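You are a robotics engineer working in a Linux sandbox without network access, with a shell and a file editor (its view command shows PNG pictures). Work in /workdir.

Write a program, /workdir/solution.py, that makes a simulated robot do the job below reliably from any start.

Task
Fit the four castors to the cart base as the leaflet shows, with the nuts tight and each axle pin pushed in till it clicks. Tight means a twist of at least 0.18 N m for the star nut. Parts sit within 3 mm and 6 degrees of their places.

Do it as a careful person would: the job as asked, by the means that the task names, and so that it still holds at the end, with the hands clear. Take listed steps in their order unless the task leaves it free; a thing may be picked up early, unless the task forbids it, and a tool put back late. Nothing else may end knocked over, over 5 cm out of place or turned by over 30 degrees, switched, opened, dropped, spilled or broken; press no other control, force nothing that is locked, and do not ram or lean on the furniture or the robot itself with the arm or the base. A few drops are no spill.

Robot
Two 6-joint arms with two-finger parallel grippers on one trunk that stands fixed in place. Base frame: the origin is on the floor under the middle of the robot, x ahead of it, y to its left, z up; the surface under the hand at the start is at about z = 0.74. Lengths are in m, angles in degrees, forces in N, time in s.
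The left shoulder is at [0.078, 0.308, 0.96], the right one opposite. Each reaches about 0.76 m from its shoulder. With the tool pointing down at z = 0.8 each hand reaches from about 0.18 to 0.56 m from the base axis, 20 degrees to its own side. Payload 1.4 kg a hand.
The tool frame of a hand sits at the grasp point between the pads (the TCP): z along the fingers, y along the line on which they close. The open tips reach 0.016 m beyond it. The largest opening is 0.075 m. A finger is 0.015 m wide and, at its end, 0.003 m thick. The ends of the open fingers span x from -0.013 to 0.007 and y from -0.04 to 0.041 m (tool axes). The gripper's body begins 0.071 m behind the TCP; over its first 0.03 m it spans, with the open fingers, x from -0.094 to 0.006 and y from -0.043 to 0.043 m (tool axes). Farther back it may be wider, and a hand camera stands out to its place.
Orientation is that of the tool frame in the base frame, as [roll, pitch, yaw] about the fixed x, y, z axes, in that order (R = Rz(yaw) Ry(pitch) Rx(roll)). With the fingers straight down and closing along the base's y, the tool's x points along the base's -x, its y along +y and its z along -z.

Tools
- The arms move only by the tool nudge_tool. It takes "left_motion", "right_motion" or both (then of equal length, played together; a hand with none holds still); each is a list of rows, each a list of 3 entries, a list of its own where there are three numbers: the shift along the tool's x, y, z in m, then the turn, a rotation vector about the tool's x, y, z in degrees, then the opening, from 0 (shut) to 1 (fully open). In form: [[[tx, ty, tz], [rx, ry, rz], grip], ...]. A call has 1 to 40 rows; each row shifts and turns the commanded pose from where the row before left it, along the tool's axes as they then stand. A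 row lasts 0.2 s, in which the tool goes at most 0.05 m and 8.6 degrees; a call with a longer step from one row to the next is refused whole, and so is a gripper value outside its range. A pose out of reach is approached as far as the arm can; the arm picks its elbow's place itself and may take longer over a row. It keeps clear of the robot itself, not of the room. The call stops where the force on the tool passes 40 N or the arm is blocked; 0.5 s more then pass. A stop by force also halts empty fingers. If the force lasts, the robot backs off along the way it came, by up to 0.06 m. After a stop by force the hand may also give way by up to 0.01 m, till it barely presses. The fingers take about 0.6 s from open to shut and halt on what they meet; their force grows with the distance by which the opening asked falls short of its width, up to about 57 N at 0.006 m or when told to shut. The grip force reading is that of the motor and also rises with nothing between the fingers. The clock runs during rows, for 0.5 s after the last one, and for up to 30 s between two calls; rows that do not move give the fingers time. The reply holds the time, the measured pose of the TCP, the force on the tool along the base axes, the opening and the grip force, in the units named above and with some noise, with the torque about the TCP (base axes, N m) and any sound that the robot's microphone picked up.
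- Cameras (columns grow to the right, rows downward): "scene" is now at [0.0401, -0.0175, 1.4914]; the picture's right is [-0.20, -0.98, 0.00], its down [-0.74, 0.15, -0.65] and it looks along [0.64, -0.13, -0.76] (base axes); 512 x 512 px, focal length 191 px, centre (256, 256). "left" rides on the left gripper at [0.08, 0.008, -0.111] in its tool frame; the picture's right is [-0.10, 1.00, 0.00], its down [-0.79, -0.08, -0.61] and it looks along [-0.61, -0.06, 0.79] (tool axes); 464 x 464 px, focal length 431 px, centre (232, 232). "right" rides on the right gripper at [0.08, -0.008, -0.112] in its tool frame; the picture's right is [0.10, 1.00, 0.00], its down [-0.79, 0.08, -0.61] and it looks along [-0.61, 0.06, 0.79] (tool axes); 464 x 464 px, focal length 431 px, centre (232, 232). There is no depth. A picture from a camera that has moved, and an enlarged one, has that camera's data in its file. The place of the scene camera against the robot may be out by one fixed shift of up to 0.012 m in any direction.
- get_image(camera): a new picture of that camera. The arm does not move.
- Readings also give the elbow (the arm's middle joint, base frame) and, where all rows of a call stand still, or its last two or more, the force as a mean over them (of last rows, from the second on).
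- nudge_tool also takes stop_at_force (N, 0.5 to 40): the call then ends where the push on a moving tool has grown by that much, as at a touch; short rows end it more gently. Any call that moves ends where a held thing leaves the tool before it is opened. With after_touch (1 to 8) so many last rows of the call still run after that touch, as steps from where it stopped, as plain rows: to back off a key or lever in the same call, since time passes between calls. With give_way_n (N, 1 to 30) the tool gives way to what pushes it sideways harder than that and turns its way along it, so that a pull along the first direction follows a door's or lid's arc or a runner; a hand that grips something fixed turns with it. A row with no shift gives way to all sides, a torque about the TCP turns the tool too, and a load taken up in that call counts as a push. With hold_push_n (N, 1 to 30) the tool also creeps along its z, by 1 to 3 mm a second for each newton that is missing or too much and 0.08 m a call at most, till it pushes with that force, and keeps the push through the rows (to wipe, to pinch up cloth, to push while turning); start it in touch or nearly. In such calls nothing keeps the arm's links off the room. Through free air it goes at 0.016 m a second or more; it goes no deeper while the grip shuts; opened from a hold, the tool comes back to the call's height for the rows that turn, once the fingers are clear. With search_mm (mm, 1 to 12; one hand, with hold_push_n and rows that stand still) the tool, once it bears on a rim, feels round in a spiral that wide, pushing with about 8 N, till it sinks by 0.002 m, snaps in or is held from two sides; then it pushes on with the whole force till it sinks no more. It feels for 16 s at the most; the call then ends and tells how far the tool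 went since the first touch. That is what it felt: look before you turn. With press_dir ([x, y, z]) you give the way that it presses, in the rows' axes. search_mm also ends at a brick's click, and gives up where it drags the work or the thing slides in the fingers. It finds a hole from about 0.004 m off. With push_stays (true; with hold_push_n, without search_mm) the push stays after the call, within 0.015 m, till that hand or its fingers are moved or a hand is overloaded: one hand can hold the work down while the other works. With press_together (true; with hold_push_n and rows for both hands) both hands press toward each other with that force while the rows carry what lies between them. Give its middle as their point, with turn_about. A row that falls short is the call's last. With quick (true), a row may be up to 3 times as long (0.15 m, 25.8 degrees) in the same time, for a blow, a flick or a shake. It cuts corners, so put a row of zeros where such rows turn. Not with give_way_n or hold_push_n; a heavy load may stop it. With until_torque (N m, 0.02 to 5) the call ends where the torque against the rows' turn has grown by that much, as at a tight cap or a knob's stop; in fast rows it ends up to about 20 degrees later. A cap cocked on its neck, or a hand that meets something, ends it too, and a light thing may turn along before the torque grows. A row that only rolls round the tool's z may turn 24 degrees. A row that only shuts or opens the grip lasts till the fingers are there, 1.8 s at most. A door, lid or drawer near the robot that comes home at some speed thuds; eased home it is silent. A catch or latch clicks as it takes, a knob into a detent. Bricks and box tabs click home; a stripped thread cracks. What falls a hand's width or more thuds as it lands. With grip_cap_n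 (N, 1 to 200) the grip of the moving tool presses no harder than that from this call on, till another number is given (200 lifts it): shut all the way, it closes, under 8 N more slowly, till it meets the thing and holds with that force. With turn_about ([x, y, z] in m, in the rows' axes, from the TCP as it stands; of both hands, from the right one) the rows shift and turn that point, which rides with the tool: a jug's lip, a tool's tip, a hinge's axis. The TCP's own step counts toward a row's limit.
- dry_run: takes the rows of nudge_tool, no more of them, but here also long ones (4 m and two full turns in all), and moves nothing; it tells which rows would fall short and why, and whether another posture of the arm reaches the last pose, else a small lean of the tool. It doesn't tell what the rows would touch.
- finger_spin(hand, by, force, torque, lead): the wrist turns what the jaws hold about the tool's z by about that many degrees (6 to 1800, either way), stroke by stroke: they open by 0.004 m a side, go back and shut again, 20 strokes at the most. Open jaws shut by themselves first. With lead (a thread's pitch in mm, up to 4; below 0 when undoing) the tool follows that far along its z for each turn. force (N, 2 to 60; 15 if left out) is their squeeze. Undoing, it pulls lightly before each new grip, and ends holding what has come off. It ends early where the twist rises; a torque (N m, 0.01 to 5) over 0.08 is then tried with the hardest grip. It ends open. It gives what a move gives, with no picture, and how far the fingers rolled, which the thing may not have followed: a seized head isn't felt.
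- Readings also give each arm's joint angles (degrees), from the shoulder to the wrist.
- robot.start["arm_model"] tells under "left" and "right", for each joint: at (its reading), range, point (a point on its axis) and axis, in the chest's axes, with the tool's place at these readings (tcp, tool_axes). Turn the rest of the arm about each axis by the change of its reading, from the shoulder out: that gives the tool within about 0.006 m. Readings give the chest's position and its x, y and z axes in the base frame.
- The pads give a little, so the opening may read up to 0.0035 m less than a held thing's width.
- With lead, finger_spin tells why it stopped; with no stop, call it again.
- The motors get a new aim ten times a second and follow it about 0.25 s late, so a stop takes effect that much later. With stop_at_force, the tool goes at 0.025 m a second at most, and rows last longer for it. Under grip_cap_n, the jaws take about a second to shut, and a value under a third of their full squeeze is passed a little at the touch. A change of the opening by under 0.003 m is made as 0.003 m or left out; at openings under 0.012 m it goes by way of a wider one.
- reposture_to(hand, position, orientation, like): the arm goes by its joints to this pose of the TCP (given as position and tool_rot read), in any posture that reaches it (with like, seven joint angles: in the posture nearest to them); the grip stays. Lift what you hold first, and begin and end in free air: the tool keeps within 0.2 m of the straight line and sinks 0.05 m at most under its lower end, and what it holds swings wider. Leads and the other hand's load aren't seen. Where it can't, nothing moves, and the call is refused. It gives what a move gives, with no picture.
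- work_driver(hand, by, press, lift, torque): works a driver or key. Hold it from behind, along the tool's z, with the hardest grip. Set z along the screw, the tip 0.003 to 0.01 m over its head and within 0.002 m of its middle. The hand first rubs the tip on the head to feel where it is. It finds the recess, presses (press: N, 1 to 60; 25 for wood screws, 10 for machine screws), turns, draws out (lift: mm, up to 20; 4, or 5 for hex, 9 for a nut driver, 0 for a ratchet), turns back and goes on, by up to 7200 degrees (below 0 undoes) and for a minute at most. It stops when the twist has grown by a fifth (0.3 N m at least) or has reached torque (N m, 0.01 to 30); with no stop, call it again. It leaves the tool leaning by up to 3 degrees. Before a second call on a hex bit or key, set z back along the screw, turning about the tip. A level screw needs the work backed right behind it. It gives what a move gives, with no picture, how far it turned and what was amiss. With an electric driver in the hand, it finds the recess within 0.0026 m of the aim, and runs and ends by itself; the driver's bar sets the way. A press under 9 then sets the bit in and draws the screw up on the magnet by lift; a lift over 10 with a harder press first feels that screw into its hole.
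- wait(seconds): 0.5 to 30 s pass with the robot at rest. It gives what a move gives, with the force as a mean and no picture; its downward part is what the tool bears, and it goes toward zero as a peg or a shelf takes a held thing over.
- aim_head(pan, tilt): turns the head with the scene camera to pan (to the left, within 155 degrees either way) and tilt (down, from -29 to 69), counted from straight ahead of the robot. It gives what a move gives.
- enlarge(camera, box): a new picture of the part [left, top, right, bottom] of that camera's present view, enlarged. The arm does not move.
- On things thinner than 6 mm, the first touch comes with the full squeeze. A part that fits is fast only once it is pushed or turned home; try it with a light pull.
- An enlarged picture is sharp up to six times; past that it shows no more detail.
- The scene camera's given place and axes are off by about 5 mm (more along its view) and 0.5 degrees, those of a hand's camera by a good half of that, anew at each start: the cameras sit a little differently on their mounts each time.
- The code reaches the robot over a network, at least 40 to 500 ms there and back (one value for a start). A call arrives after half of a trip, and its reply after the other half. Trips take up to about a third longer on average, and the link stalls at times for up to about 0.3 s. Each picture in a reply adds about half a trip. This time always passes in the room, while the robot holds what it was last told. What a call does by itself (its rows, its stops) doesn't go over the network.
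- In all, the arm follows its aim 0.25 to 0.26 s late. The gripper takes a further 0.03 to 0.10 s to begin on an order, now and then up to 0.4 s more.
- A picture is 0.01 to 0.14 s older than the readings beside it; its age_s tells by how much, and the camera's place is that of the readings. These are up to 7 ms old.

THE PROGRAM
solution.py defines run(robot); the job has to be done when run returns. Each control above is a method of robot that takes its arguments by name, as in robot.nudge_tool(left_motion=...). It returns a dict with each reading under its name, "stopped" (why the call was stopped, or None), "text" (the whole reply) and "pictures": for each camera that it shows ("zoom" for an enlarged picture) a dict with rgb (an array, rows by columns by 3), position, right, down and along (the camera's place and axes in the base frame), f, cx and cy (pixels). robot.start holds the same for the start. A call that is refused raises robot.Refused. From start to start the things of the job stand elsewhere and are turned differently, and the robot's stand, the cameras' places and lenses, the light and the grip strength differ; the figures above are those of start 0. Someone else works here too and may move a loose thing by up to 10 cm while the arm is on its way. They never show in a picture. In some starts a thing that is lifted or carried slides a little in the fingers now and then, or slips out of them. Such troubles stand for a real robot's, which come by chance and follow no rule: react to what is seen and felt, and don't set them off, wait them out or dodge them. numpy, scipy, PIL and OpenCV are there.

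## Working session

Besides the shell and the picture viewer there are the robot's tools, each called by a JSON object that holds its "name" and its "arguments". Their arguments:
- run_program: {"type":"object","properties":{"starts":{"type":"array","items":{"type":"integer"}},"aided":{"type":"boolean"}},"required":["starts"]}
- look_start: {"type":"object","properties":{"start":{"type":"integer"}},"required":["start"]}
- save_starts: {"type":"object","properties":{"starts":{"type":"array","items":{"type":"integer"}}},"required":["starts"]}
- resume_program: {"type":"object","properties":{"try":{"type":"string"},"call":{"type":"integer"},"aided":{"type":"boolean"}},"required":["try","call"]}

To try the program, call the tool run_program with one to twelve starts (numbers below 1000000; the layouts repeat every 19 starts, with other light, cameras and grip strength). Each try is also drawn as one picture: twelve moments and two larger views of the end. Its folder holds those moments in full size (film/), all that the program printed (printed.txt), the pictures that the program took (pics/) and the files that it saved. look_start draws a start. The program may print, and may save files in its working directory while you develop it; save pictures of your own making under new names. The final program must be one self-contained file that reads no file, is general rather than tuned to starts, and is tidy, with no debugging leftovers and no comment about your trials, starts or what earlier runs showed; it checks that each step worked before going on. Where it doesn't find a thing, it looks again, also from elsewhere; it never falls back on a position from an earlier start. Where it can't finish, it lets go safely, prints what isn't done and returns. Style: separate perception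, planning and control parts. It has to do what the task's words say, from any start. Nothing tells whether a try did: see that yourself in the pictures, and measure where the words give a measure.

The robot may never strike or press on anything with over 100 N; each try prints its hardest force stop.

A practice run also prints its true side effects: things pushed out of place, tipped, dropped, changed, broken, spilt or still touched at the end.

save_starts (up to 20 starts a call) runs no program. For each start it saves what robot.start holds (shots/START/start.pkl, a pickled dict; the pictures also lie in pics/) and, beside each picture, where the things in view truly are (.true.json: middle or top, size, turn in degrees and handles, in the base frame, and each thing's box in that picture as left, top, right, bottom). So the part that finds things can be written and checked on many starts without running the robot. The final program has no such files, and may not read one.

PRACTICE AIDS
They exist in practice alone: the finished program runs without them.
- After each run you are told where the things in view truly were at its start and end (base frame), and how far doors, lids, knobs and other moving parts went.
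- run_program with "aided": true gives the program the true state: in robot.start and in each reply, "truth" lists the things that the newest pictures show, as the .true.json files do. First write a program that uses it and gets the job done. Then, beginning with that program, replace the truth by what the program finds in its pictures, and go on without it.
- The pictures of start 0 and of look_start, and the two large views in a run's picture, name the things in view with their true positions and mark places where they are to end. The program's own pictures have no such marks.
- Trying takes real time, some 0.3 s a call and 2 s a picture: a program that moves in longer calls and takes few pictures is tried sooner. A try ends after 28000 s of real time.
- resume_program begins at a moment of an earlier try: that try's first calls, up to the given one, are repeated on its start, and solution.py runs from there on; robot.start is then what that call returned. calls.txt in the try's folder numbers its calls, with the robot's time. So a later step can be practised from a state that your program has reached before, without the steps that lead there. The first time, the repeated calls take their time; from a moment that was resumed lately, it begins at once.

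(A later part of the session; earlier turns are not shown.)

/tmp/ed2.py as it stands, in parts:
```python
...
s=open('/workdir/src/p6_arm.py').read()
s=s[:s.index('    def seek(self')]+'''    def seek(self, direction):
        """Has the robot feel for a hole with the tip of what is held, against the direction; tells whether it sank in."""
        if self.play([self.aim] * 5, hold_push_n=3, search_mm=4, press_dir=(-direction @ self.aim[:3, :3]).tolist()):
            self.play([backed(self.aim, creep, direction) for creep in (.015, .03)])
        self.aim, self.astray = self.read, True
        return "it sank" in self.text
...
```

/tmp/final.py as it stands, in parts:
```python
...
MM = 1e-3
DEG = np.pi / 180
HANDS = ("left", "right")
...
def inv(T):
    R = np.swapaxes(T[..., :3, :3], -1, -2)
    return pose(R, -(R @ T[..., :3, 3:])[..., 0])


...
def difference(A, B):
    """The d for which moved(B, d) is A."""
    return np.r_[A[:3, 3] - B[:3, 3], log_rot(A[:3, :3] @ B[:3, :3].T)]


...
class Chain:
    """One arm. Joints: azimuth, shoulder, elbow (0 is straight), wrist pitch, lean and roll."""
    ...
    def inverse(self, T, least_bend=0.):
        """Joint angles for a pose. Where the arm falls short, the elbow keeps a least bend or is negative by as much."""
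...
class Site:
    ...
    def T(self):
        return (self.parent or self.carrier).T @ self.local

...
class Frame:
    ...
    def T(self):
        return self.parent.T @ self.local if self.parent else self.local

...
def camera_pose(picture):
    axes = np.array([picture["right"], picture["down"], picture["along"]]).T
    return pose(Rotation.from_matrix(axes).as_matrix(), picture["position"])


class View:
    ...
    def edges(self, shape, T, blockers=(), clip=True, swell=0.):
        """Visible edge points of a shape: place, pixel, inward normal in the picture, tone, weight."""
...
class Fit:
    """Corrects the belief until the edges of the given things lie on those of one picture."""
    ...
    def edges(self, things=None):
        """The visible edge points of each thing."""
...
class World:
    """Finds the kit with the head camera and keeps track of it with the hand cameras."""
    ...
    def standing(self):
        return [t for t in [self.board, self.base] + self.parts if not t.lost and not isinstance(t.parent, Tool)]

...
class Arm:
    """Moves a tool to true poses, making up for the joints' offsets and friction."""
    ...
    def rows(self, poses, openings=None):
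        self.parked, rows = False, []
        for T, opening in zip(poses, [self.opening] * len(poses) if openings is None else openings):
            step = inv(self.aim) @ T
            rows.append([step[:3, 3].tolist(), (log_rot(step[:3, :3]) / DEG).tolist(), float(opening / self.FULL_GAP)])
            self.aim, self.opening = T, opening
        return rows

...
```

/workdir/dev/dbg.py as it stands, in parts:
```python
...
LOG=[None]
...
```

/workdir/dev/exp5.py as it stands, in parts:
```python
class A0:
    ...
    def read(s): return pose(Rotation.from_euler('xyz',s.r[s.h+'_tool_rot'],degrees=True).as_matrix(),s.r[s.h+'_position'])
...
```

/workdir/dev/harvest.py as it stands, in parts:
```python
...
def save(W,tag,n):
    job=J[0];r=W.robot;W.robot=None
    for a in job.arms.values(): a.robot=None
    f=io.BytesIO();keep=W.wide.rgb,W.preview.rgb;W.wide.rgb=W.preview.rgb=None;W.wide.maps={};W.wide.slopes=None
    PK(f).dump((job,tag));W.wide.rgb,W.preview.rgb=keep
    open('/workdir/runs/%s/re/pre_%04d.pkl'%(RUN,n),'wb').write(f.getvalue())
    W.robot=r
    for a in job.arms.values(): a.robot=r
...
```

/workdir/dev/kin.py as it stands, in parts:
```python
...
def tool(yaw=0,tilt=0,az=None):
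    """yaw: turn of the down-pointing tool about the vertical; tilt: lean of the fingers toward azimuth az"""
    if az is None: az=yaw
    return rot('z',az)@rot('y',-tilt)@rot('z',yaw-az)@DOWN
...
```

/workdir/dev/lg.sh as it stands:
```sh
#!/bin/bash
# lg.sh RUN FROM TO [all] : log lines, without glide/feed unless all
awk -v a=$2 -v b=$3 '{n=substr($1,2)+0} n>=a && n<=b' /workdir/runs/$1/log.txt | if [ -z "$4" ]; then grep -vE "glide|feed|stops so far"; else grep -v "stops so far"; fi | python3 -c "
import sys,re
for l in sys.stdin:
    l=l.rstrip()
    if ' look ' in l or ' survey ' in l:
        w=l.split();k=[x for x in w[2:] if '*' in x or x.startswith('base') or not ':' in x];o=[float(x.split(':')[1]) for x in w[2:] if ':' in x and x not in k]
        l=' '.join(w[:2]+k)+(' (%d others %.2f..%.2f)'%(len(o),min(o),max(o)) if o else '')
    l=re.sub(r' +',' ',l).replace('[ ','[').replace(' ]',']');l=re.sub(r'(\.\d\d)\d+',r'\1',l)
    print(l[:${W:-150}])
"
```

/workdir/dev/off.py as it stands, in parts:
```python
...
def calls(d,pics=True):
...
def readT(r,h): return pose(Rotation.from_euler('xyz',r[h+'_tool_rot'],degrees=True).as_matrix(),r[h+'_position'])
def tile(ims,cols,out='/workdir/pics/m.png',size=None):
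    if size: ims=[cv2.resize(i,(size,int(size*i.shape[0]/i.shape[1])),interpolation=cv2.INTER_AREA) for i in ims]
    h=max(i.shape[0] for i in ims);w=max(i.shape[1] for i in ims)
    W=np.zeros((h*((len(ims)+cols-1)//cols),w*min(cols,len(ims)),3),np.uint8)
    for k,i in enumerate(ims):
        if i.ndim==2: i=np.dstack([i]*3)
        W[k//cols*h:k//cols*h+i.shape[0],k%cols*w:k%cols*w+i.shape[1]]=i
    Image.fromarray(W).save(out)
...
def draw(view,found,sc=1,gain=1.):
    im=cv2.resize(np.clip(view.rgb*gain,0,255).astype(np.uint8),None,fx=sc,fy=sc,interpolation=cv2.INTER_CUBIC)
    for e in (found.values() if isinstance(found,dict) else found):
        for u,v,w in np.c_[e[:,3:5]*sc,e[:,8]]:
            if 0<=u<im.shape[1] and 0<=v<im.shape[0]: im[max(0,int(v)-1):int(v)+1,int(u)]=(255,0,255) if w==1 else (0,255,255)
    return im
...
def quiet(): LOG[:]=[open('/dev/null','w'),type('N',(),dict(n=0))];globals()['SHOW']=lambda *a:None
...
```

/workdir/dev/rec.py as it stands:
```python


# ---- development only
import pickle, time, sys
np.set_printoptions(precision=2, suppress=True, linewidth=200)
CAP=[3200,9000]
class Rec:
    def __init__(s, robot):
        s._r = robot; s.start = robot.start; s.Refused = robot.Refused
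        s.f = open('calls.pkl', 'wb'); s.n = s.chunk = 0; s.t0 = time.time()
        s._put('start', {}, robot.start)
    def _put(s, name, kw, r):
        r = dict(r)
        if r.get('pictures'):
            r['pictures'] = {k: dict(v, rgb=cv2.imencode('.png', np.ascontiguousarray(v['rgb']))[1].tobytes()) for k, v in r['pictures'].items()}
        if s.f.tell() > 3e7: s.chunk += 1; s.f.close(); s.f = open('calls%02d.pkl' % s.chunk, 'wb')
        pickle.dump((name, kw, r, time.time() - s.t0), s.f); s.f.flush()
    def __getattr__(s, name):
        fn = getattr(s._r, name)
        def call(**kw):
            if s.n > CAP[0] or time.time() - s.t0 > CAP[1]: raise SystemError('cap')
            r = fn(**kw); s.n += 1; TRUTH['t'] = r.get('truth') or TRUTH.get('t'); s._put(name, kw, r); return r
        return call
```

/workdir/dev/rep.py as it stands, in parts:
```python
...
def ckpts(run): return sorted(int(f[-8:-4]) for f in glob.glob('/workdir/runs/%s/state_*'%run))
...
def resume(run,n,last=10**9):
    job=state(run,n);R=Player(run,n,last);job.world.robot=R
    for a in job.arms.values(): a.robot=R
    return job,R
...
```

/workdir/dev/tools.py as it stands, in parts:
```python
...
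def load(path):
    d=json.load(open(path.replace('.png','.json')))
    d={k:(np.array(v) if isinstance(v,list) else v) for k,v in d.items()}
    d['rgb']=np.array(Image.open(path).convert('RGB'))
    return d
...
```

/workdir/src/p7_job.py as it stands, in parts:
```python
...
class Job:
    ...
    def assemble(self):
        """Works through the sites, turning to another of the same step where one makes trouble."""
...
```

View /workdir/pics/m.png

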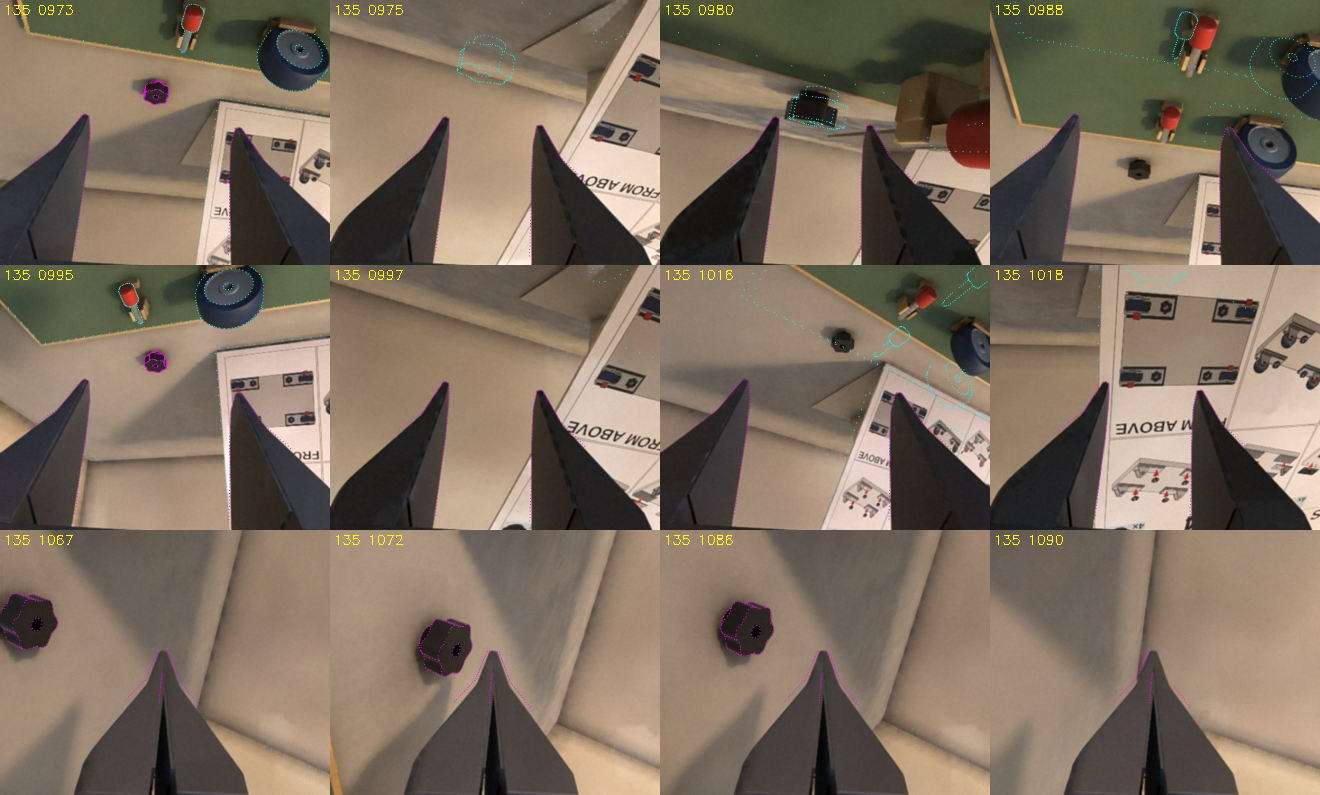

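```bash
cd /workdir && ls runs/028_start135/film | head -20; python3 - <<'E'
from PIL import Image
im=Image.open('/workdir/runs/028_start135/film.png');print(im.size);im.thumbnail((1400,1400));im.save('/workdir/pics/m.png')
E
W=170 dev/lg.sh 028_start135 973 987 a | cut -c1-150;  W=170 dev/lg.sh 028_start135 1084 1110 a | cut -c1-150
```

```text
00_0s.png
01_63s.png
02_110s.png
03_172s.png
04_268s.png
05_411s.png
06_563s.png
07_735s.png
08_920s.png
09_1138s.png
10_1404s.png
11_1656s.png
(1280, 1000)
[973] look nut*:0.70 (3 others 0.55..0.72)
[973] grab nut [0.77 -0.23 0.75] 10.1 ('right', 54, 0.02)
[975] look (1 others 0.07..0.07)
[975] hover change [-0. -0. -0. 0. 0. 0.]
[977] glide 21.7 left 18.2 [-3.49 4.59 -0.66 -0.21 0.7 0.61]
[978] glide 17.3 left 14.2 [-2.19 0.91 -0.18 -0.21 0.91 0.18]
[979] glide 13.0 left 7.8 [-3.52 1.34 -0.27 -0.17 1.14 0.24]
[980] look (2 others 0.23..0.33)
[981] glide 8.7 left 6.5 [-0.75 -0.4 0.02 0.16 0.73 -0.29]
[982] glide 4.3 left 1.1 [-2.06 -0.42 -0.02 0.3 0.36 -0.28]
[983] glide 0.0 left 2.3 [-0.53 -1.35 0.14 0.08 -0.16 -0.25]
[984] gripped nut gap 0.0 short 2.3
[986] TROUBLE the fingers did not get hold of the nut
[1084] adopt nut 1 0 [0.52]
[1084] look nut*:0.72 (3 others 0.47..0.63)
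[1084] grab nut [0.78 -0.23 0.75] inf None
[1084] stretch 0.1 right [0. 58. 90.] 0.01 0.05 7.88
[1086] adopt nut 1 0 [0.4 0.14 0.13]
[1086] look nut*:0.61
[1086] hover change [9.11 -1.58 0.15 -0.02 -0.15 0.]
[1088] glide 21.7 left -4.2 [-8.05 -0.48 0. 0.02 2.42 -0.11]
[1089] HEARD stopped in row 2 (right hand): the arm was blocked; the commanded pose is now the measured one ['stopped in row 2 (right hand): the arm w
[1089] glide 17.3 left -17.4 [-10.03 0.5 0. -0.08 3.42 -0.01]
[1090] adopt nut 1 1 [0. 0. 0. 0. -0.04 -0.19 -0.2]
[1090] look nut*:0.00
[1090] TROUBLE the nut is no longer where it was
[1091] HEARD stopped in row 2 (right hand): the arm was blocked; the commanded pose is now the measured one ['stopped in row 2 (right hand): the arm w
[1091] TROUBLE the hand was stopped as it rose
[1092] resumed [-0.03 1. 0.08 1.12 -0.04 0.01]
[1097] adopt nut 1 1 [0.4 0.09 0.35 0.19 0. 0. -0.27]
[1097] survey base:0.79 lost ['nut'] (20 others 0.46..0.88)
[1099] adopt nut 1 0 [0.5]
[1099] look nut*:0.70 (3 others 0.53..0.69)
[1099] grab nut [0.78 -0.23 0.75] inf None
[1099] stretch 0.1 right [0. 58. 90.] 0.01 0.05 7.69
[1101] look nut*:0.61
[1101] hover change [3.07 0.72 -0.26 0.01 -0.01 0.]
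[1103] glide 21.7 left 21.3 [0.63 1.6 0. 0.15 0.4 -0.01]
[1104] glide 17.3 left 17.0 [-1.13 0.24 0. 0.14 0.49 -0.11]
[1105] glide 13.0 left 8.9 [-1.26 -0.98 0. -0.15 0.16 -0.03]
[1106] adopt nut 1 0 [0.41 -0.03 0.04 0.04 0. 0.]
[1106] look nut*:0.61
[1106] TROUBLE things look different from near by
[1106] FAILED things look different from near by
```

View /workdir/pics/m.png

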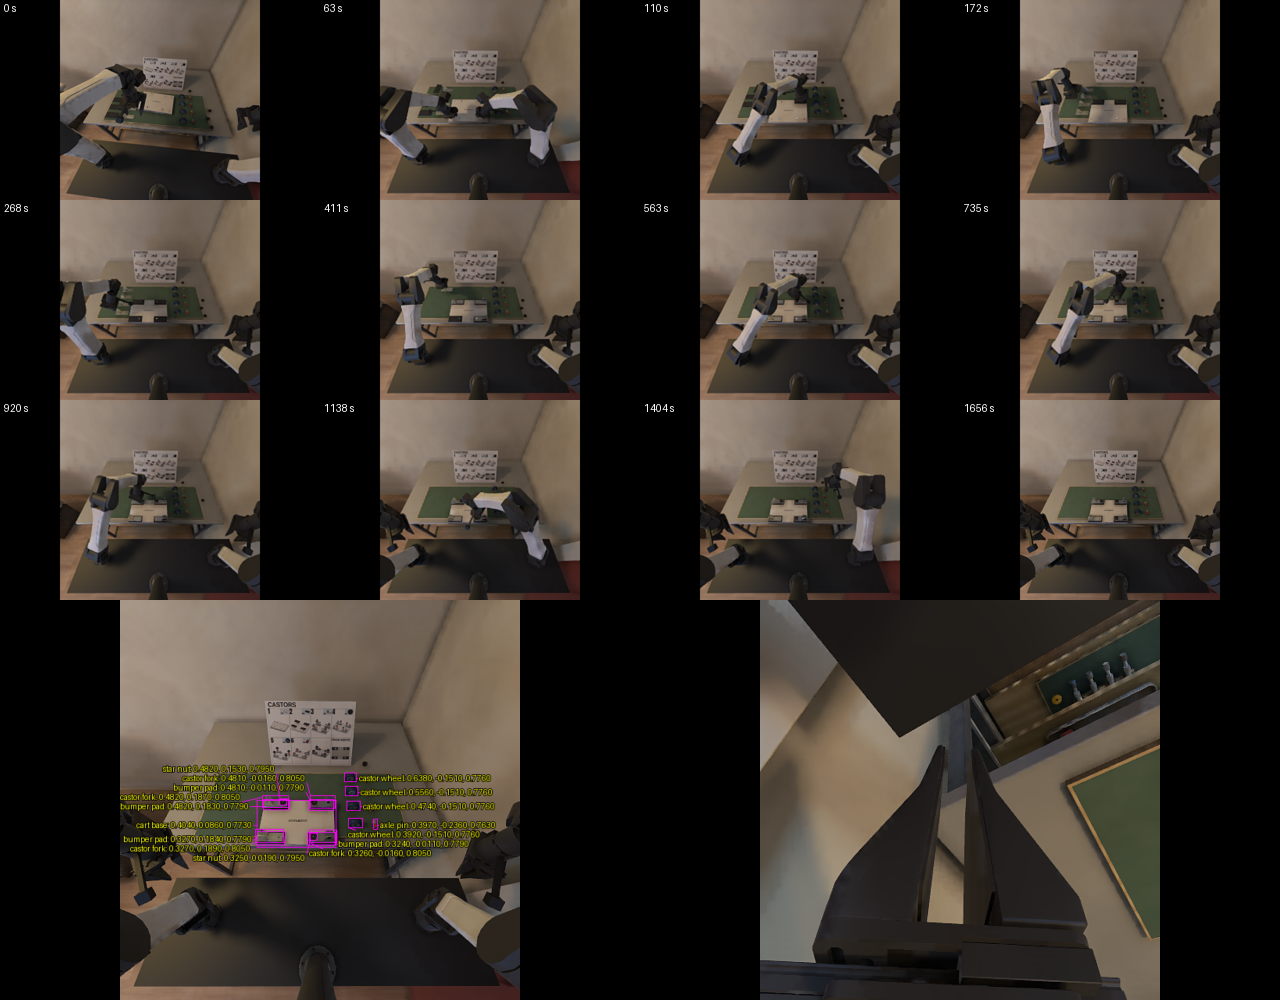

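```bash
cd /workdir && cat > dev/t51.py <<'E'
import sys
exec(open('/workdir/dev/off.py').read())
run=sys.argv[1];C=calls(run,False);h=sys.argv[2];ch=Chain(C[0][2],h)
for a in sys.argv[3:]:
    lo,hi=map(int,a.split('-'))
    for n in range(lo,hi+1):
        c=C[n];r=c[2]
        if h+'_position' in r and (h+'_motion' in c[1] or c[1].get('hand')==h):
            print(n,c[0][:5],len(c[1].get(h+'_motion',[])),np.round(r[h+'_position'],3),np.round(r[h+'_joint angles'],0),np.round(r[h+'_ft_force'],0),r['stopped'] and r['stopped'][:40])
E
python3 dev/t51.py 028_start135 right 972-986 994-1000 1083-1092 1098-1106
```

```text
972 nudge 18 [ 0.59 -0.26  0.89] [ 4. 52.  0. 50. 54. 90. -1.] [-1. -1. -1.] None
974 nudge 8 [ 0.73 -0.24  0.78] [  5.  81.   0.  29.  24.  88. -11.] [ 5.  0. -1.] None
976 nudge 3 [ 0.75 -0.24  0.79] [  5.  81.   0.  29.  18.  87. -11.] [-2.  0.  1.] None
977 nudge 3 [ 0.73 -0.24  0.76] [  5.  80.   0.  36.  16.  87. -11.] [-0. -0.  1.] None
978 nudge 1 [ 0.74 -0.25  0.76] [  5.  81.   0.  34.  17.  87. -11.] [ 3. -0. -0.] None
979 nudge 1 [ 0.73 -0.25  0.75] [  5.  82.   0.  34.  16.  87. -11.] [ 0.  1. -0.] None
981 nudge 1 [ 0.74 -0.25  0.75] [  4.  83.   0.  33.  16.  87. -11.] [-4. -0.  1.] None
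982 nudge 1 [ 0.74 -0.25  0.74] [  4.  82.   0.  35.  14.  87. -11.] [ 0.  1. -1.] None
983 nudge 1 [ 0.74 -0.25  0.75] [  4.  82.   0.  36.  13.  87. -11.] [-1. -0.  1.] None
984 nudge 5 [ 0.74 -0.25  0.75] [  4.  82.   0.  35.  14.  87. -11.] [-2. -1.  0.] None
985 nudge 4 [ 0.74 -0.25  0.74] [  4.  82.   0.  35.  13.  87. -11.] [-3.  0. -0.] None
986 nudge 2 [ 0.74 -0.24  0.79] [  5.  79.   0.  32.  19.  87. -11.] [ 4.  0. -0.] None
994 nudge 17 [ 0.57 -0.19  0.91] [ 15.  52.   0.  44.  65. 106.  31.] [ 2. -0.  2.] None
996 nudge 9 [ 0.74 -0.24  0.79] [  6.  86.   0.  18.  30.  88. -11.] [ 2.  0. -1.] None
998 nudge 22 [ 0.23 -0.42  0.94] [-35. -17.   0. 128.  56.  91.  -2.] [-1.  0. -2.] stopped in row 22 (right hand): the arm 
999 nudge 2 [ 0.22 -0.41  1.  ] [-35. -17.   0. 114.  72.  90.  -1.] [-1.  1. -1.] None
1000 repos 0 [ 0.22 -0.41  0.99] [-35. -17.   0. 115.  72.  90.  -1.] [-0.  0.  0.] None
1083 nudge 17 [ 0.58 -0.19  0.9 ] [ 14.  56.   0.  39.  67. 106.  32.] [2. 0. 0.] None
1085 nudge 13 [ 0.77 -0.25  0.78] [-0. 81.  0. 38.  9. 87. 87.] [ 1. -1.  2.] None
1087 nudge 2 [ 0.77 -0.25  0.76] [-0. 90.  0. 25. 14. 87. 87.] [-3. -0.  1.] None
1088 nudge 1 [ 0.77 -0.25  0.73] [-0. 93.  0. 23. 14. 86. 88.] [ 2.  0. -1.] None
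1089 nudge 2 [ 0.77 -0.25  0.72] [-0. 97.  0. 17. 17. 86. 88.] [ 1.  0. -1.] stopped in row 2 (right hand): the arm w
1091 nudge 2 [ 0.78 -0.25  0.83] [-0. 78.  0. 36. 12. 86. 87.] [-6.  0.  2.] stopped in row 2 (right hand): the arm w
1092 repos 0 [ 0.78 -0.25  0.85] [-0. 77.  0. 36. 11. 86. 87.] [-2.  1.  0.] None
1098 nudge 16 [ 0.58 -0.27  0.91] [ 3. 46.  0. 56. 55. 90. -1.] [ 1. -0.  1.] None
1100 nudge 15 [ 0.77 -0.25  0.8 ] [-0. 80.  0. 40.  8. 87. 87.] [3. 1. 0.] None
1102 nudge 3 [ 0.78 -0.25  0.78] [-0. 85.  0. 34.  8. 87. 88.] [ 2. -1.  0.] None
1103 nudge 2 [ 0.78 -0.25  0.76] [ 0. 87.  0. 31.  9. 87. 88.] [-3. -0.  0.] None
1104 nudge 1 [ 0.77 -0.25  0.76] [-0. 87.  0. 33.  8. 87. 88.] [1. 0. 0.] None
1105 nudge 1 [ 0.77 -0.25  0.75] [-0. 88.  0. 33.  6. 87. 88.] [-4.  0.  1.] None
```

```bash
cd /workdir && cat > dev/t52.py <<'E'
import sys,os;os.environ['SRC']='src028'
exec(open('/workdir/dev/off.py').read());exec(open('/workdir/dev/rep.py').read())
run,h=sys.argv[1:3];rs=[tuple(map(int,a.split('-'))) for a in sys.argv[3:]]
job,R=resume(run,[c for c in ckpts(run) if c<rs[0][0]][-1],rs[-1][1]);quiet();LOG[1]=R
on=Arm.note;A=job.arms[h];rows=[None]
orw=Arm.rows
def rw(s,poses,o=None):
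    if s is A: rows[0]=np.array([s.chain.inverse(T) for T in poses])/DEG
    return orw(s,poses,o)
def note(s,r):
    on(s,r)
    if s is A and any(a<=R.n<=b for a,b in rs):
        print(R.n,'t%.1f'%r['time'],len(rows[0]),'aim',(s.chain.inverse(s.aim)/DEG)[1:4].round(1),'read',(s.tool.q/DEG)[1:4].round(1),'off',(s.tool.offset/DEG)[1:4].round(1),'z %.3f'%s.tool.T[2,3],'maxstep',np.abs(np.diff(rows[0],axis=0)).max(0)[1:4].round(0) if len(rows[0])>1 else '')
Arm.note=note;Arm.rows=rw
try: job.assemble()
except (Done,Trouble): pass
E
python3 dev/t52.py 028_start135 right 972-986 994-999 1083-1092 1098-1106
```

```text
972 t1385.7 18 aim [51.1 40.2 65.8] read [52.4 36.5 68.1] off [-0.3  0.7 -5.5] z 0.894 maxstep [1. 3. 3.]
974 t1390.4 8 aim [76.5 21.  33.5] read [81.3 14.4 38.4] off [-0.5  0.7 -5.4] z 0.792 maxstep [7. 7. 7.]
976 t1392.0 3 aim [79.6 21.4 30.1] read [81.2 15.2 32.4] off [-0.5  0.7 -5.5] z 0.806 maxstep [2. 5. 7.]
977 t1393.2 3 aim [78.8 26.2 27.9] read [79.9 22.1 29.8] off [-0.5  0.7 -5.5] z 0.778 maxstep [0. 2. 1.]
978 t1394.1 1 aim [79.4 25.8 27.5] read [81.2 20.1 30.7] off [-0.5  0.7 -5.5] z 0.774 maxstep 
979 t1394.8 1 aim [79.8 25.9 26.6] read [81.7 20.5 30.1] off [-0.5  0.7 -5.5] z 0.768 maxstep 
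981 t1396.1 1 aim [80.1 25.9 25.4] read [82.7 18.9 30.2] off [-0.5  0.7 -5.5] z 0.767 maxstep 
982 t1397.0 1 aim [80.4 26.4 24.5] read [82.2 21.5 27.7] off [-0.5  0.7 -5.5] z 0.761 maxstep 
983 t1397.7 1 aim [81.1 25.6 24.3] read [82.1 21.6 27.1] off [-0.5  0.7 -5.5] z 0.763 maxstep 
984 t1399.5 5 aim [81.1 25.6 24.3] read [82.5 21.1 27.1] off [-0.5  0.7 -5.5] z 0.762 maxstep [0. 0. 0.]
985 t1401.0 4 aim [81.1 25.6 24.3] read [82.5 21.6 26.5] off [-0.5  0.7 -5.5] z 0.761 maxstep [0. 0. 0.]
986 t1402.0 2 aim [76.8 22.9 30.9] read [79.2 17.3 33.2] off [-0.5  0.7 -5.5] z 0.811 maxstep [3. 0. 3.]
994 t1423.8 17 aim [51.  34.7 76.2] read [52.6 29.9 78.6] off [-0.5  0.7 -5.6] z 0.919 maxstep [5. 9. 3.]
996 t1428.4 9 aim [77.7 18.4 35.1] read [86.1  3.  44.3] off [-0.4  0.7 -5.7] z 0.801 maxstep [6. 6. 8.]
998 t1435.0 22 aim [-18.7 115.1  89. ] read [-16.7 113.9  69.7] off [-0.4  0.7 -5.6] z 0.938 maxstep [ 9. 15.  6.]
999 t1436.0 2 aim [-16.8 100.7  83.1] read [-16.8 100.2  85.4] off [-0.4  0.7 -5.6] z 0.997 maxstep [0. 7. 7.]
1083 t1604.7 17 aim [55.4 26.6 79.9] read [56.4 25.  80.4] off [-0.3  0.4 -5.6] z 0.909 maxstep [ 7. 11.  3.]
1085 t1612.2 13 aim [81.9 25.4 22.8] read [81.1 24.7 23.2] off [-0.9 -0.2 -6.8] z 0.816 maxstep [4. 4. 6.]
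1087 t1614.3 2 aim [90.7  9.7 27.5] read [90.  11.5 27.9] off [-0.2  0.3 -5.8] z 0.778 maxstep [ 8. 12.  4.]
1088 t1615.1 1 aim [92.2  7.3 27.3] read [93.   9.9 27.4] off [-0.2  0.3 -5.8] z 0.755 maxstep 
1089 t1616.6 2 aim [92.1  6.5 26.8] read [97.9  2.  31.3] off [-0.2  0.3 -5.8] z 0.742 maxstep [0. 0. 0.]
1091 t1618.8 2 aim [82.1 18.8 30.5] read [77.7 22.4 26.2] off [-0.3  0.3 -5.8] z 0.851 maxstep [5. 3. 3.]
1092 t1619.6 2 aim [77.7 22.4 26.2] read [76.7 22.4 25. ] off [-0.3  0.3 -5.8] z 0.868 maxstep [5. 3. 3.]
1098 t1634.2 16 aim [46.8 42.8 68.2] read [46.2 41.9 68.7] off [-0.3  0.3 -5.8] z 0.920 maxstep [6. 8. 4.]
1100 t1642.3 15 aim [81.1 25.1 21.4] read [79.6 26.  21.4] off [-0.3  0.3 -5.6] z 0.817 maxstep [4. 5. 4.]
1102 t1643.8 3 aim [85.7 19.9 21.3] read [84.8 20.  21.4] off [-0.3  0.5 -5.1] z 0.795 maxstep [3. 3. 0.]
1103 t1644.9 2 aim [87.2 19.3 21.1] read [87.3 17.5 22.6] off [-0.3  0.5 -5.1] z 0.780 maxstep [1. 0. 0.]
1104 t1645.8 1 aim [87.6 19.5 20.4] read [86.9 19.2 21.4] off [-0.3  0.5 -5.1] z 0.776 maxstep 
1105 t1646.6 1 aim [88.6 18.7 20.1] read [88.1 18.8 20.3] off [-0.3  0.5 -5.1] z 0.768 maxstep 
```

```bash
cd /workdir && cat > dev/t53.py <<'E'
import sys
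exec(open('/workdir/dev/off.py').read())
rows=[]
for s in range(134,146):
    run='028_start%d'%s;C=calls(run,False);ch={h:Chain(C[0][2],h) for h in HANDS}
    mount={h:inv(readT(C[0][2],h))@camera_pose(C[0][2]['pictures'][h]) for h in HANDS}
    for n,c in enumerate(C):
        if c[0]=='get_image' and c[1]['camera'] in HANDS and C[n-1][0]=='nudge_tool':
            h=c[1]['camera'];p=c[2]['pictures'][h];T=camera_pose(p)@inv(mount[h]);A=readT(C[n-1][2],h)
            d=difference(T,A);rows.append((s,n,ch[h].inverse(A)[2]/DEG,np.linalg.norm(d[:3])/MM,np.linalg.norm(d[3:])/DEG,len(C[n-1][1].get(h+'_motion',[])),p.get('age_s',-1)))
    del C
R=np.array(rows);np.save('/tmp/mv.npy',R)
for lo,hi in((0,20),(20,30),(30,40),(40,50),(50,70),(70,100),(100,170)):
    m=(R[:,2]>=lo)&(R[:,2]<hi);print(lo,hi,m.sum(),np.percentile(R[m,3],[50,75,90,97,100]).round(1),np.percentile(R[m,4],[50,90,100]).round(1))
for s in range(134,146):
    m=R[:,0]==s;print(s,m.sum(),np.percentile(R[m,3],[50,75,90,97,100]).round(1),'age',np.percentile(R[m,6],[0,50,100]))
E
python3 dev/t53.py
```

```text
0 20 64 [1.3 1.9 2.7 4.6 6.9] [0.1 0.3 1.2]
20 30 194 [1.4 1.9 2.4 3.  4.1] [0.1 0.2 0.5]
30 40 403 [1.4 1.8 2.1 2.5 3.3] [0.1 0.2 0.4]
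40 50 481 [1.1 1.7 2.1 2.5 3.4] [0.1 0.2 0.5]
50 70 671 [1.  1.5 2.  2.3 3. ] [0.1 0.2 0.5]
70 100 750 [1.1 1.7 2.  2.3 2.8] [0.1 0.2 0.3]
100 170 401 [0.7 1.4 1.9 2.4 2.8] [0.1 0.1 0.2]
134 238 [1.2 1.7 2.1 2.3 2.7] age [0.09 0.11 0.12]
135 166 [1.7 2.1 2.4 2.7 5.4] age [0.02 0.03 0.05]
136 247 [1.2 1.7 2.2 2.6 3.7] age [0.01 0.03 0.05]
137 230 [1.4 1.9 2.2 2.4 2.6] age [0.02 0.03 0.05]
138 291 [0.9 1.4 1.7 1.9 3.6] age [0.01 0.03 0.05]
139 259 [1.2 1.5 1.8 2.  6.9] age [0.07 0.09 0.11]
140 242 [1.3 1.9 2.4 2.8 4.1] age [0.02 0.04 0.05]
141 277 [1.3 1.8 2.1 2.5 2.9] age [0.02 0.04 0.06]
142 265 [1.2 1.7 1.9 2.3 3. ] age [0.02 0.04 0.06]
143 257 [0.7 1.3 1.6 1.9 2.7] age [0.02 0.04 0.06]
144 263 [1.2 1.7 2.2 2.3 3.3] age [0.02 0.04 0.06]
145 229 [0.8 1.2 1.6 1.9 2.7] age [0.01 0.03 0.05]
```

```bash
cd /workdir && cat > dev/t54.py <<'E'
import sys,os;os.environ['SRC']='src028'
exec(open('/workdir/dev/off.py').read());exec(open('/workdir/dev/rep.py').read())
run=sys.argv[1];want=[int(a) for a in sys.argv[2:]]
job,R=resume(run,[c for c in ckpts(run) if c<want[0]][-1],want[-1]);quiet();LOG[1]=R
oh=World.hand_view;ims=[]
def hv(W,h,g):
    v=oh(W,h,g)
    if R.n in want:
        v.limit=np.array([464,464]);im=draw(v,Fit(v,W.standing()+[W.leaflet],[]).edges(),1,1.3);ims.append(im);v.limit=np.array([464,365])
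        print(R.n,v.camera.T[:3,3],v.camera.T[:3,2],W.tools[h].offset/DEG,W.tools[h].q/DEG)
    return v
World.hand_view=hv
try: job.assemble()
except (Done,Trouble): pass
tile(ims,3)
E
python3 dev/t54.py 028_start135 975 980 988
```

```text
975 [ 0.62 -0.26  0.8 ] [ 0.94  0.33 -0.03] [ 1.27 -0.51  0.67 -5.49 -0.68 -0.03] [  5.07  80.86  15.28  38.01  -2.57 -11.13]
980 [ 0.62 -0.27  0.77] [0.95 0.32 0.  ] [ 1.27 -0.5   0.67 -5.5  -0.67 -0.04] [  4.59  81.62  20.64  29.94  -2.78 -11.2 ]
988 [ 0.49 -0.27  0.95] [ 0.9   0.17 -0.4 ] [ 1.25 -0.49  0.67 -5.54 -0.64 -0.08] [ 4.07 50.78 40.3  65.58  0.11 -1.59]
```

View /workdir/pics/m.png

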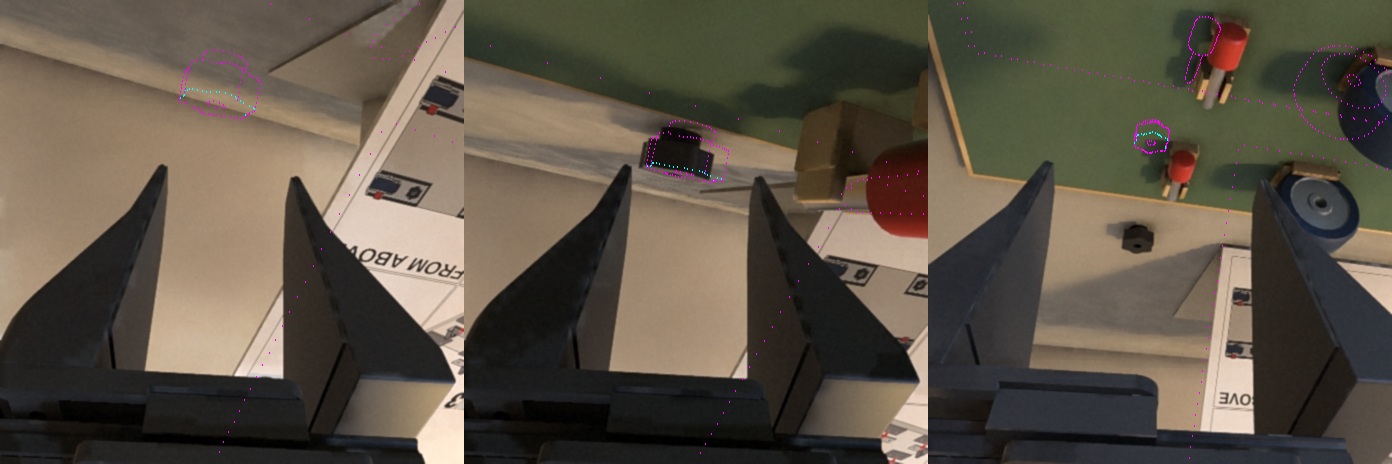

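```bash
cd /workdir && python3 - <<'E'
import glob,re,numpy as np
M=np.load('/tmp/mv.npy')
for f in sorted(glob.glob('runs/028_start*/log.txt')):
    s=int(f[14:17]);out=[]
    for l in open(f):
        if ' look ' in l:
            t=re.findall(r'(\w+)(\*?):(\d\.\d+)',l);v=[float(x[2]) for x in t]
            if len(v)>=2 and max(v)<.35 or len(v)>=4 and np.median(v)<.25:
                n=int(l.split(']')[0][1:]);m=M[(M[:,0]==s)&(M[:,1]==n)]
                out.append('%d(%d things, elbow %s, rows %s)'%(n,len(v),*(('%.0f'%m[0,2],'%d'%m[0,5]) if len(m) else '??')))
    print(s,' '.join(out))
E
python3 dev/t52.py 028_start135 right 987-988 1015-1042; python3 - <<'E'
exec(open('/workdir/dev/off.py').read())
C=calls('028_start135',False)
for n in (972,973,974,975,987,988,994,995,996,997,1015,1016):
    r=C[n][2];p=(r.get('pictures') or {}).get('right',{});print(n,C[n][0],r.get('time'),p.get('age_s'),p.get('position'),r.get('right_position'),r['text'][:100].replace('\n',' ') if p else '')
E
```

```text
134 
135 980(2 things, elbow 20, rows 1) 988(4 things, elbow 40, rows 8) 1016(4 things, elbow 23, rows 15) 1018(2 things, elbow 16, rows 10) 1023(2 things, elbow 20, rows 2) 1031(5 things, elbow 43, rows 7) 1040(4 things, elbow 23, rows 17)
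136 
137 
138 
139 533(6 things, elbow 28, rows 7)
140 
141 
142 
143 
144 
145 
987 t1404.3 8 aim [50.8 41.  65.5] read [51.  39.9 65.7] off [-0.5  0.7 -5.5] z 0.891 maxstep [6. 6. 7.]
1015 t1474.0 15 aim [56.2 25.  81.2] read [58.1 22.6 82.9] off [-0.5  0.7 -5.6] z 0.904 maxstep [ 8. 14.  4.]
1017 t1481.3 10 aim [78.1 17.5 35.9] read [78.4 15.8 37. ] off [-0.5  0.7 -5.6] z 0.821 maxstep [4. 6. 7.]
1019 t1482.9 3 aim [80.5 19.1 31.8] read [78.7 21.6 30.6] off [-0.5  0.7 -5.6] z 0.794 maxstep [1. 1. 1.]
1020 t1483.9 2 aim [82.4 17.4 32.3] read [80.3 20.5 30.4] off [-0.5  0.7 -5.6] z 0.783 maxstep [1. 1. 0.]
1021 t1484.7 1 aim [83.1 16.5 32.1] read [83.4 16.3 33.2] off [-0.5  0.7 -5.6] z 0.769 maxstep 
1022 t1485.6 2 aim [82.9 18.5 30.8] read [82.  19.7 30.2] off [-0.5  0.7 -5.6] z 0.770 maxstep [0. 1. 1.]
1024 t1487.0 1 aim [83.5 17.7 30.7] read [83.4 16.7 31.2] off [-0.5  0.7 -5.6] z 0.772 maxstep 
1025 t1487.8 1 aim [83.7 18.5 29.7] read [83.4 17.2 30.7] off [-0.5  0.7 -5.6] z 0.770 maxstep 
1026 t1488.6 1 aim [84.2 19.  28.9] read [82.8 18.9 28.9] off [-0.5  0.7 -5.6] z 0.769 maxstep 
1027 t1490.0 4 aim [84.2 19.  28.9] read [82.8 19.  28.9] off [-0.5  0.7 -5.6] z 0.768 maxstep [0. 0. 0.]
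1028 t1490.9 2 aim [78.3 18.  34.4] read [79.8 18.6 34.3] off [-0.5  0.7 -5.6] z 0.791 maxstep [3. 1. 4.]
1029 t1492.1 2 aim [77.  14.6 41.2] read [76.4 17.9 38.9] off [-0.5  0.7 -5.6] z 0.824 maxstep [1. 3. 5.]
1030 t1494.1 7 aim [49.8 41.4 66.2] read [48.9 43.4 64.8] off [-0.5  0.7 -5.6] z 0.892 maxstep [6. 6. 7.]
1032 t1504.3 18 aim [85.7 24.6  6.2] read [84.9 24.8  6.6] off [-0.5  0.7 -5.6] z 0.817 maxstep [5. 4. 4.]
1034 t1510.3 23 aim [-18.7 115.1  89. ] read [-18.5 115.1  88.4] off [-0.5  0.7 -5.6] z 0.939 maxstep [ 8. 11.  6.]
1039 t1522.3 17 aim [56.5 24.  76.9] read [57.5 23.  77.4] off [-0.5  0.7 -5.6] z 0.911 maxstep [ 7. 13.  4.]
1041 t1529.0 8 aim [77.4 18.7 34.9] read [77.8 18.2 35.5] off [-0.5  0.7 -5.6] z 0.814 maxstep [6. 5. 8.]
972 nudge_tool 1385.7 None None [0.5938, -0.2631, 0.8881] 
973 get_image None 0.04 [ 0.48 -0.28  0.96] None taken
974 nudge_tool 1390.4 None None [0.7318, -0.2418, 0.7759] 
975 get_image None 0.031 [ 0.6  -0.28  0.8 ] None taken
987 nudge_tool 1404.3 None None [0.5914, -0.264, 0.8839] 
988 get_image None 0.05 [ 0.47 -0.28  0.95] None taken
994 nudge_tool 1423.8 None None [0.5705, -0.1881, 0.9136] 
995 get_image None 0.024 [ 0.46 -0.15  0.98] None taken
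996 nudge_tool 1428.4 None None [0.7376, -0.2365, 0.785] 
997 get_image None 0.049 [ 0.61 -0.28  0.8 ] None taken
1015 nudge_tool 1474.0 None None [0.5838, -0.3474, 0.8986] 
1016 get_image None 0.019 [ 0.49 -0.41  0.97] None taken
```

```bash
cd /workdir; ls; wc -l src/*; cat build.sh final.sh; diff -rq src src028
```

```text
__pycache__
build.sh
dev
final.sh
first
mont.py
pics
runs
shots
solution.py
src
src018
src019
src021
src023
src024
src025
src026
src027
src028
src_c3
start0
surv
   144 src/p1_geom.py
   266 src/p2_shapes.py
   383 src/p3_vision.py
   450 src/p4_world.py
   463 src/p5_plan.py
   185 src/p6_arm.py
   562 src/p7_job.py
  2453 total
#!/bin/bash
# build.sh KINDS SITES STATE
cd /workdir; cat src/p*.py dev/rec.py dev/dbg.py > solution.py
echo "KINDS=${1:-STEPS}; SITES=${2:-None}; STATE=${3:-None}; FAR=${4:-None}" >> solution.py; cat dev/main.py >> solution.py; python3 -m py_compile solution.py
#!/bin/bash
# final.sh [OUT]: the program without its development lines
cd /workdir; python3 - "${1:-solution.py}" <<'P'
import ast,glob,sys
s=''.join(open(f).read() for f in sorted(glob.glob('src/p*.py')))
drop=set()
for n in ast.walk(ast.parse(s)):
    if isinstance(n,ast.Expr) and isinstance(n.value,ast.Call) and getattr(n.value.func,'id','') in('DEBUG','SHOW','HEARD'):
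        drop|=set(range(n.lineno,n.end_lineno+1))
s=''.join(l for k,l in enumerate(s.splitlines(True),1) if k not in drop)
tree=ast.parse(s);assert not any(w in s for w in('DEBUG','SHOW','HEARD','TRUE'))
for f in ast.walk(tree):
    if isinstance(f,ast.FunctionDef):
        names=[n for n in ast.walk(f) if isinstance(n,ast.Name)]
        for v in {n.id for n in names if isinstance(n.ctx,ast.Store)}|{a.arg for a in f.args.args}:
            if v not in('_','self') and not any(n.id==v and isinstance(n.ctx,ast.Load) for n in names): print('unused',f.name,v)
used={n.id for n in ast.walk(tree) if isinstance(n,ast.Name) and isinstance(n.ctx,ast.Load)}|{n.attr for n in ast.walk(tree) if isinstance(n,ast.Attribute) and isinstance(n.ctx,ast.Load)}
for n in ast.walk(tree):
    k=n.name if isinstance(n,(ast.FunctionDef,ast.ClassDef)) else n.id if isinstance(n,ast.Name) and n.id.isupper() else n.attr if isinstance(n,ast.Attribute) else None
    if k and k not in used and not k.startswith('__') and k!='run': print('never read',k)
open(sys.argv[1],'w').write(s);print(len(s.splitlines()),'lines; longest',max(map(len,s.splitlines())))
P
```

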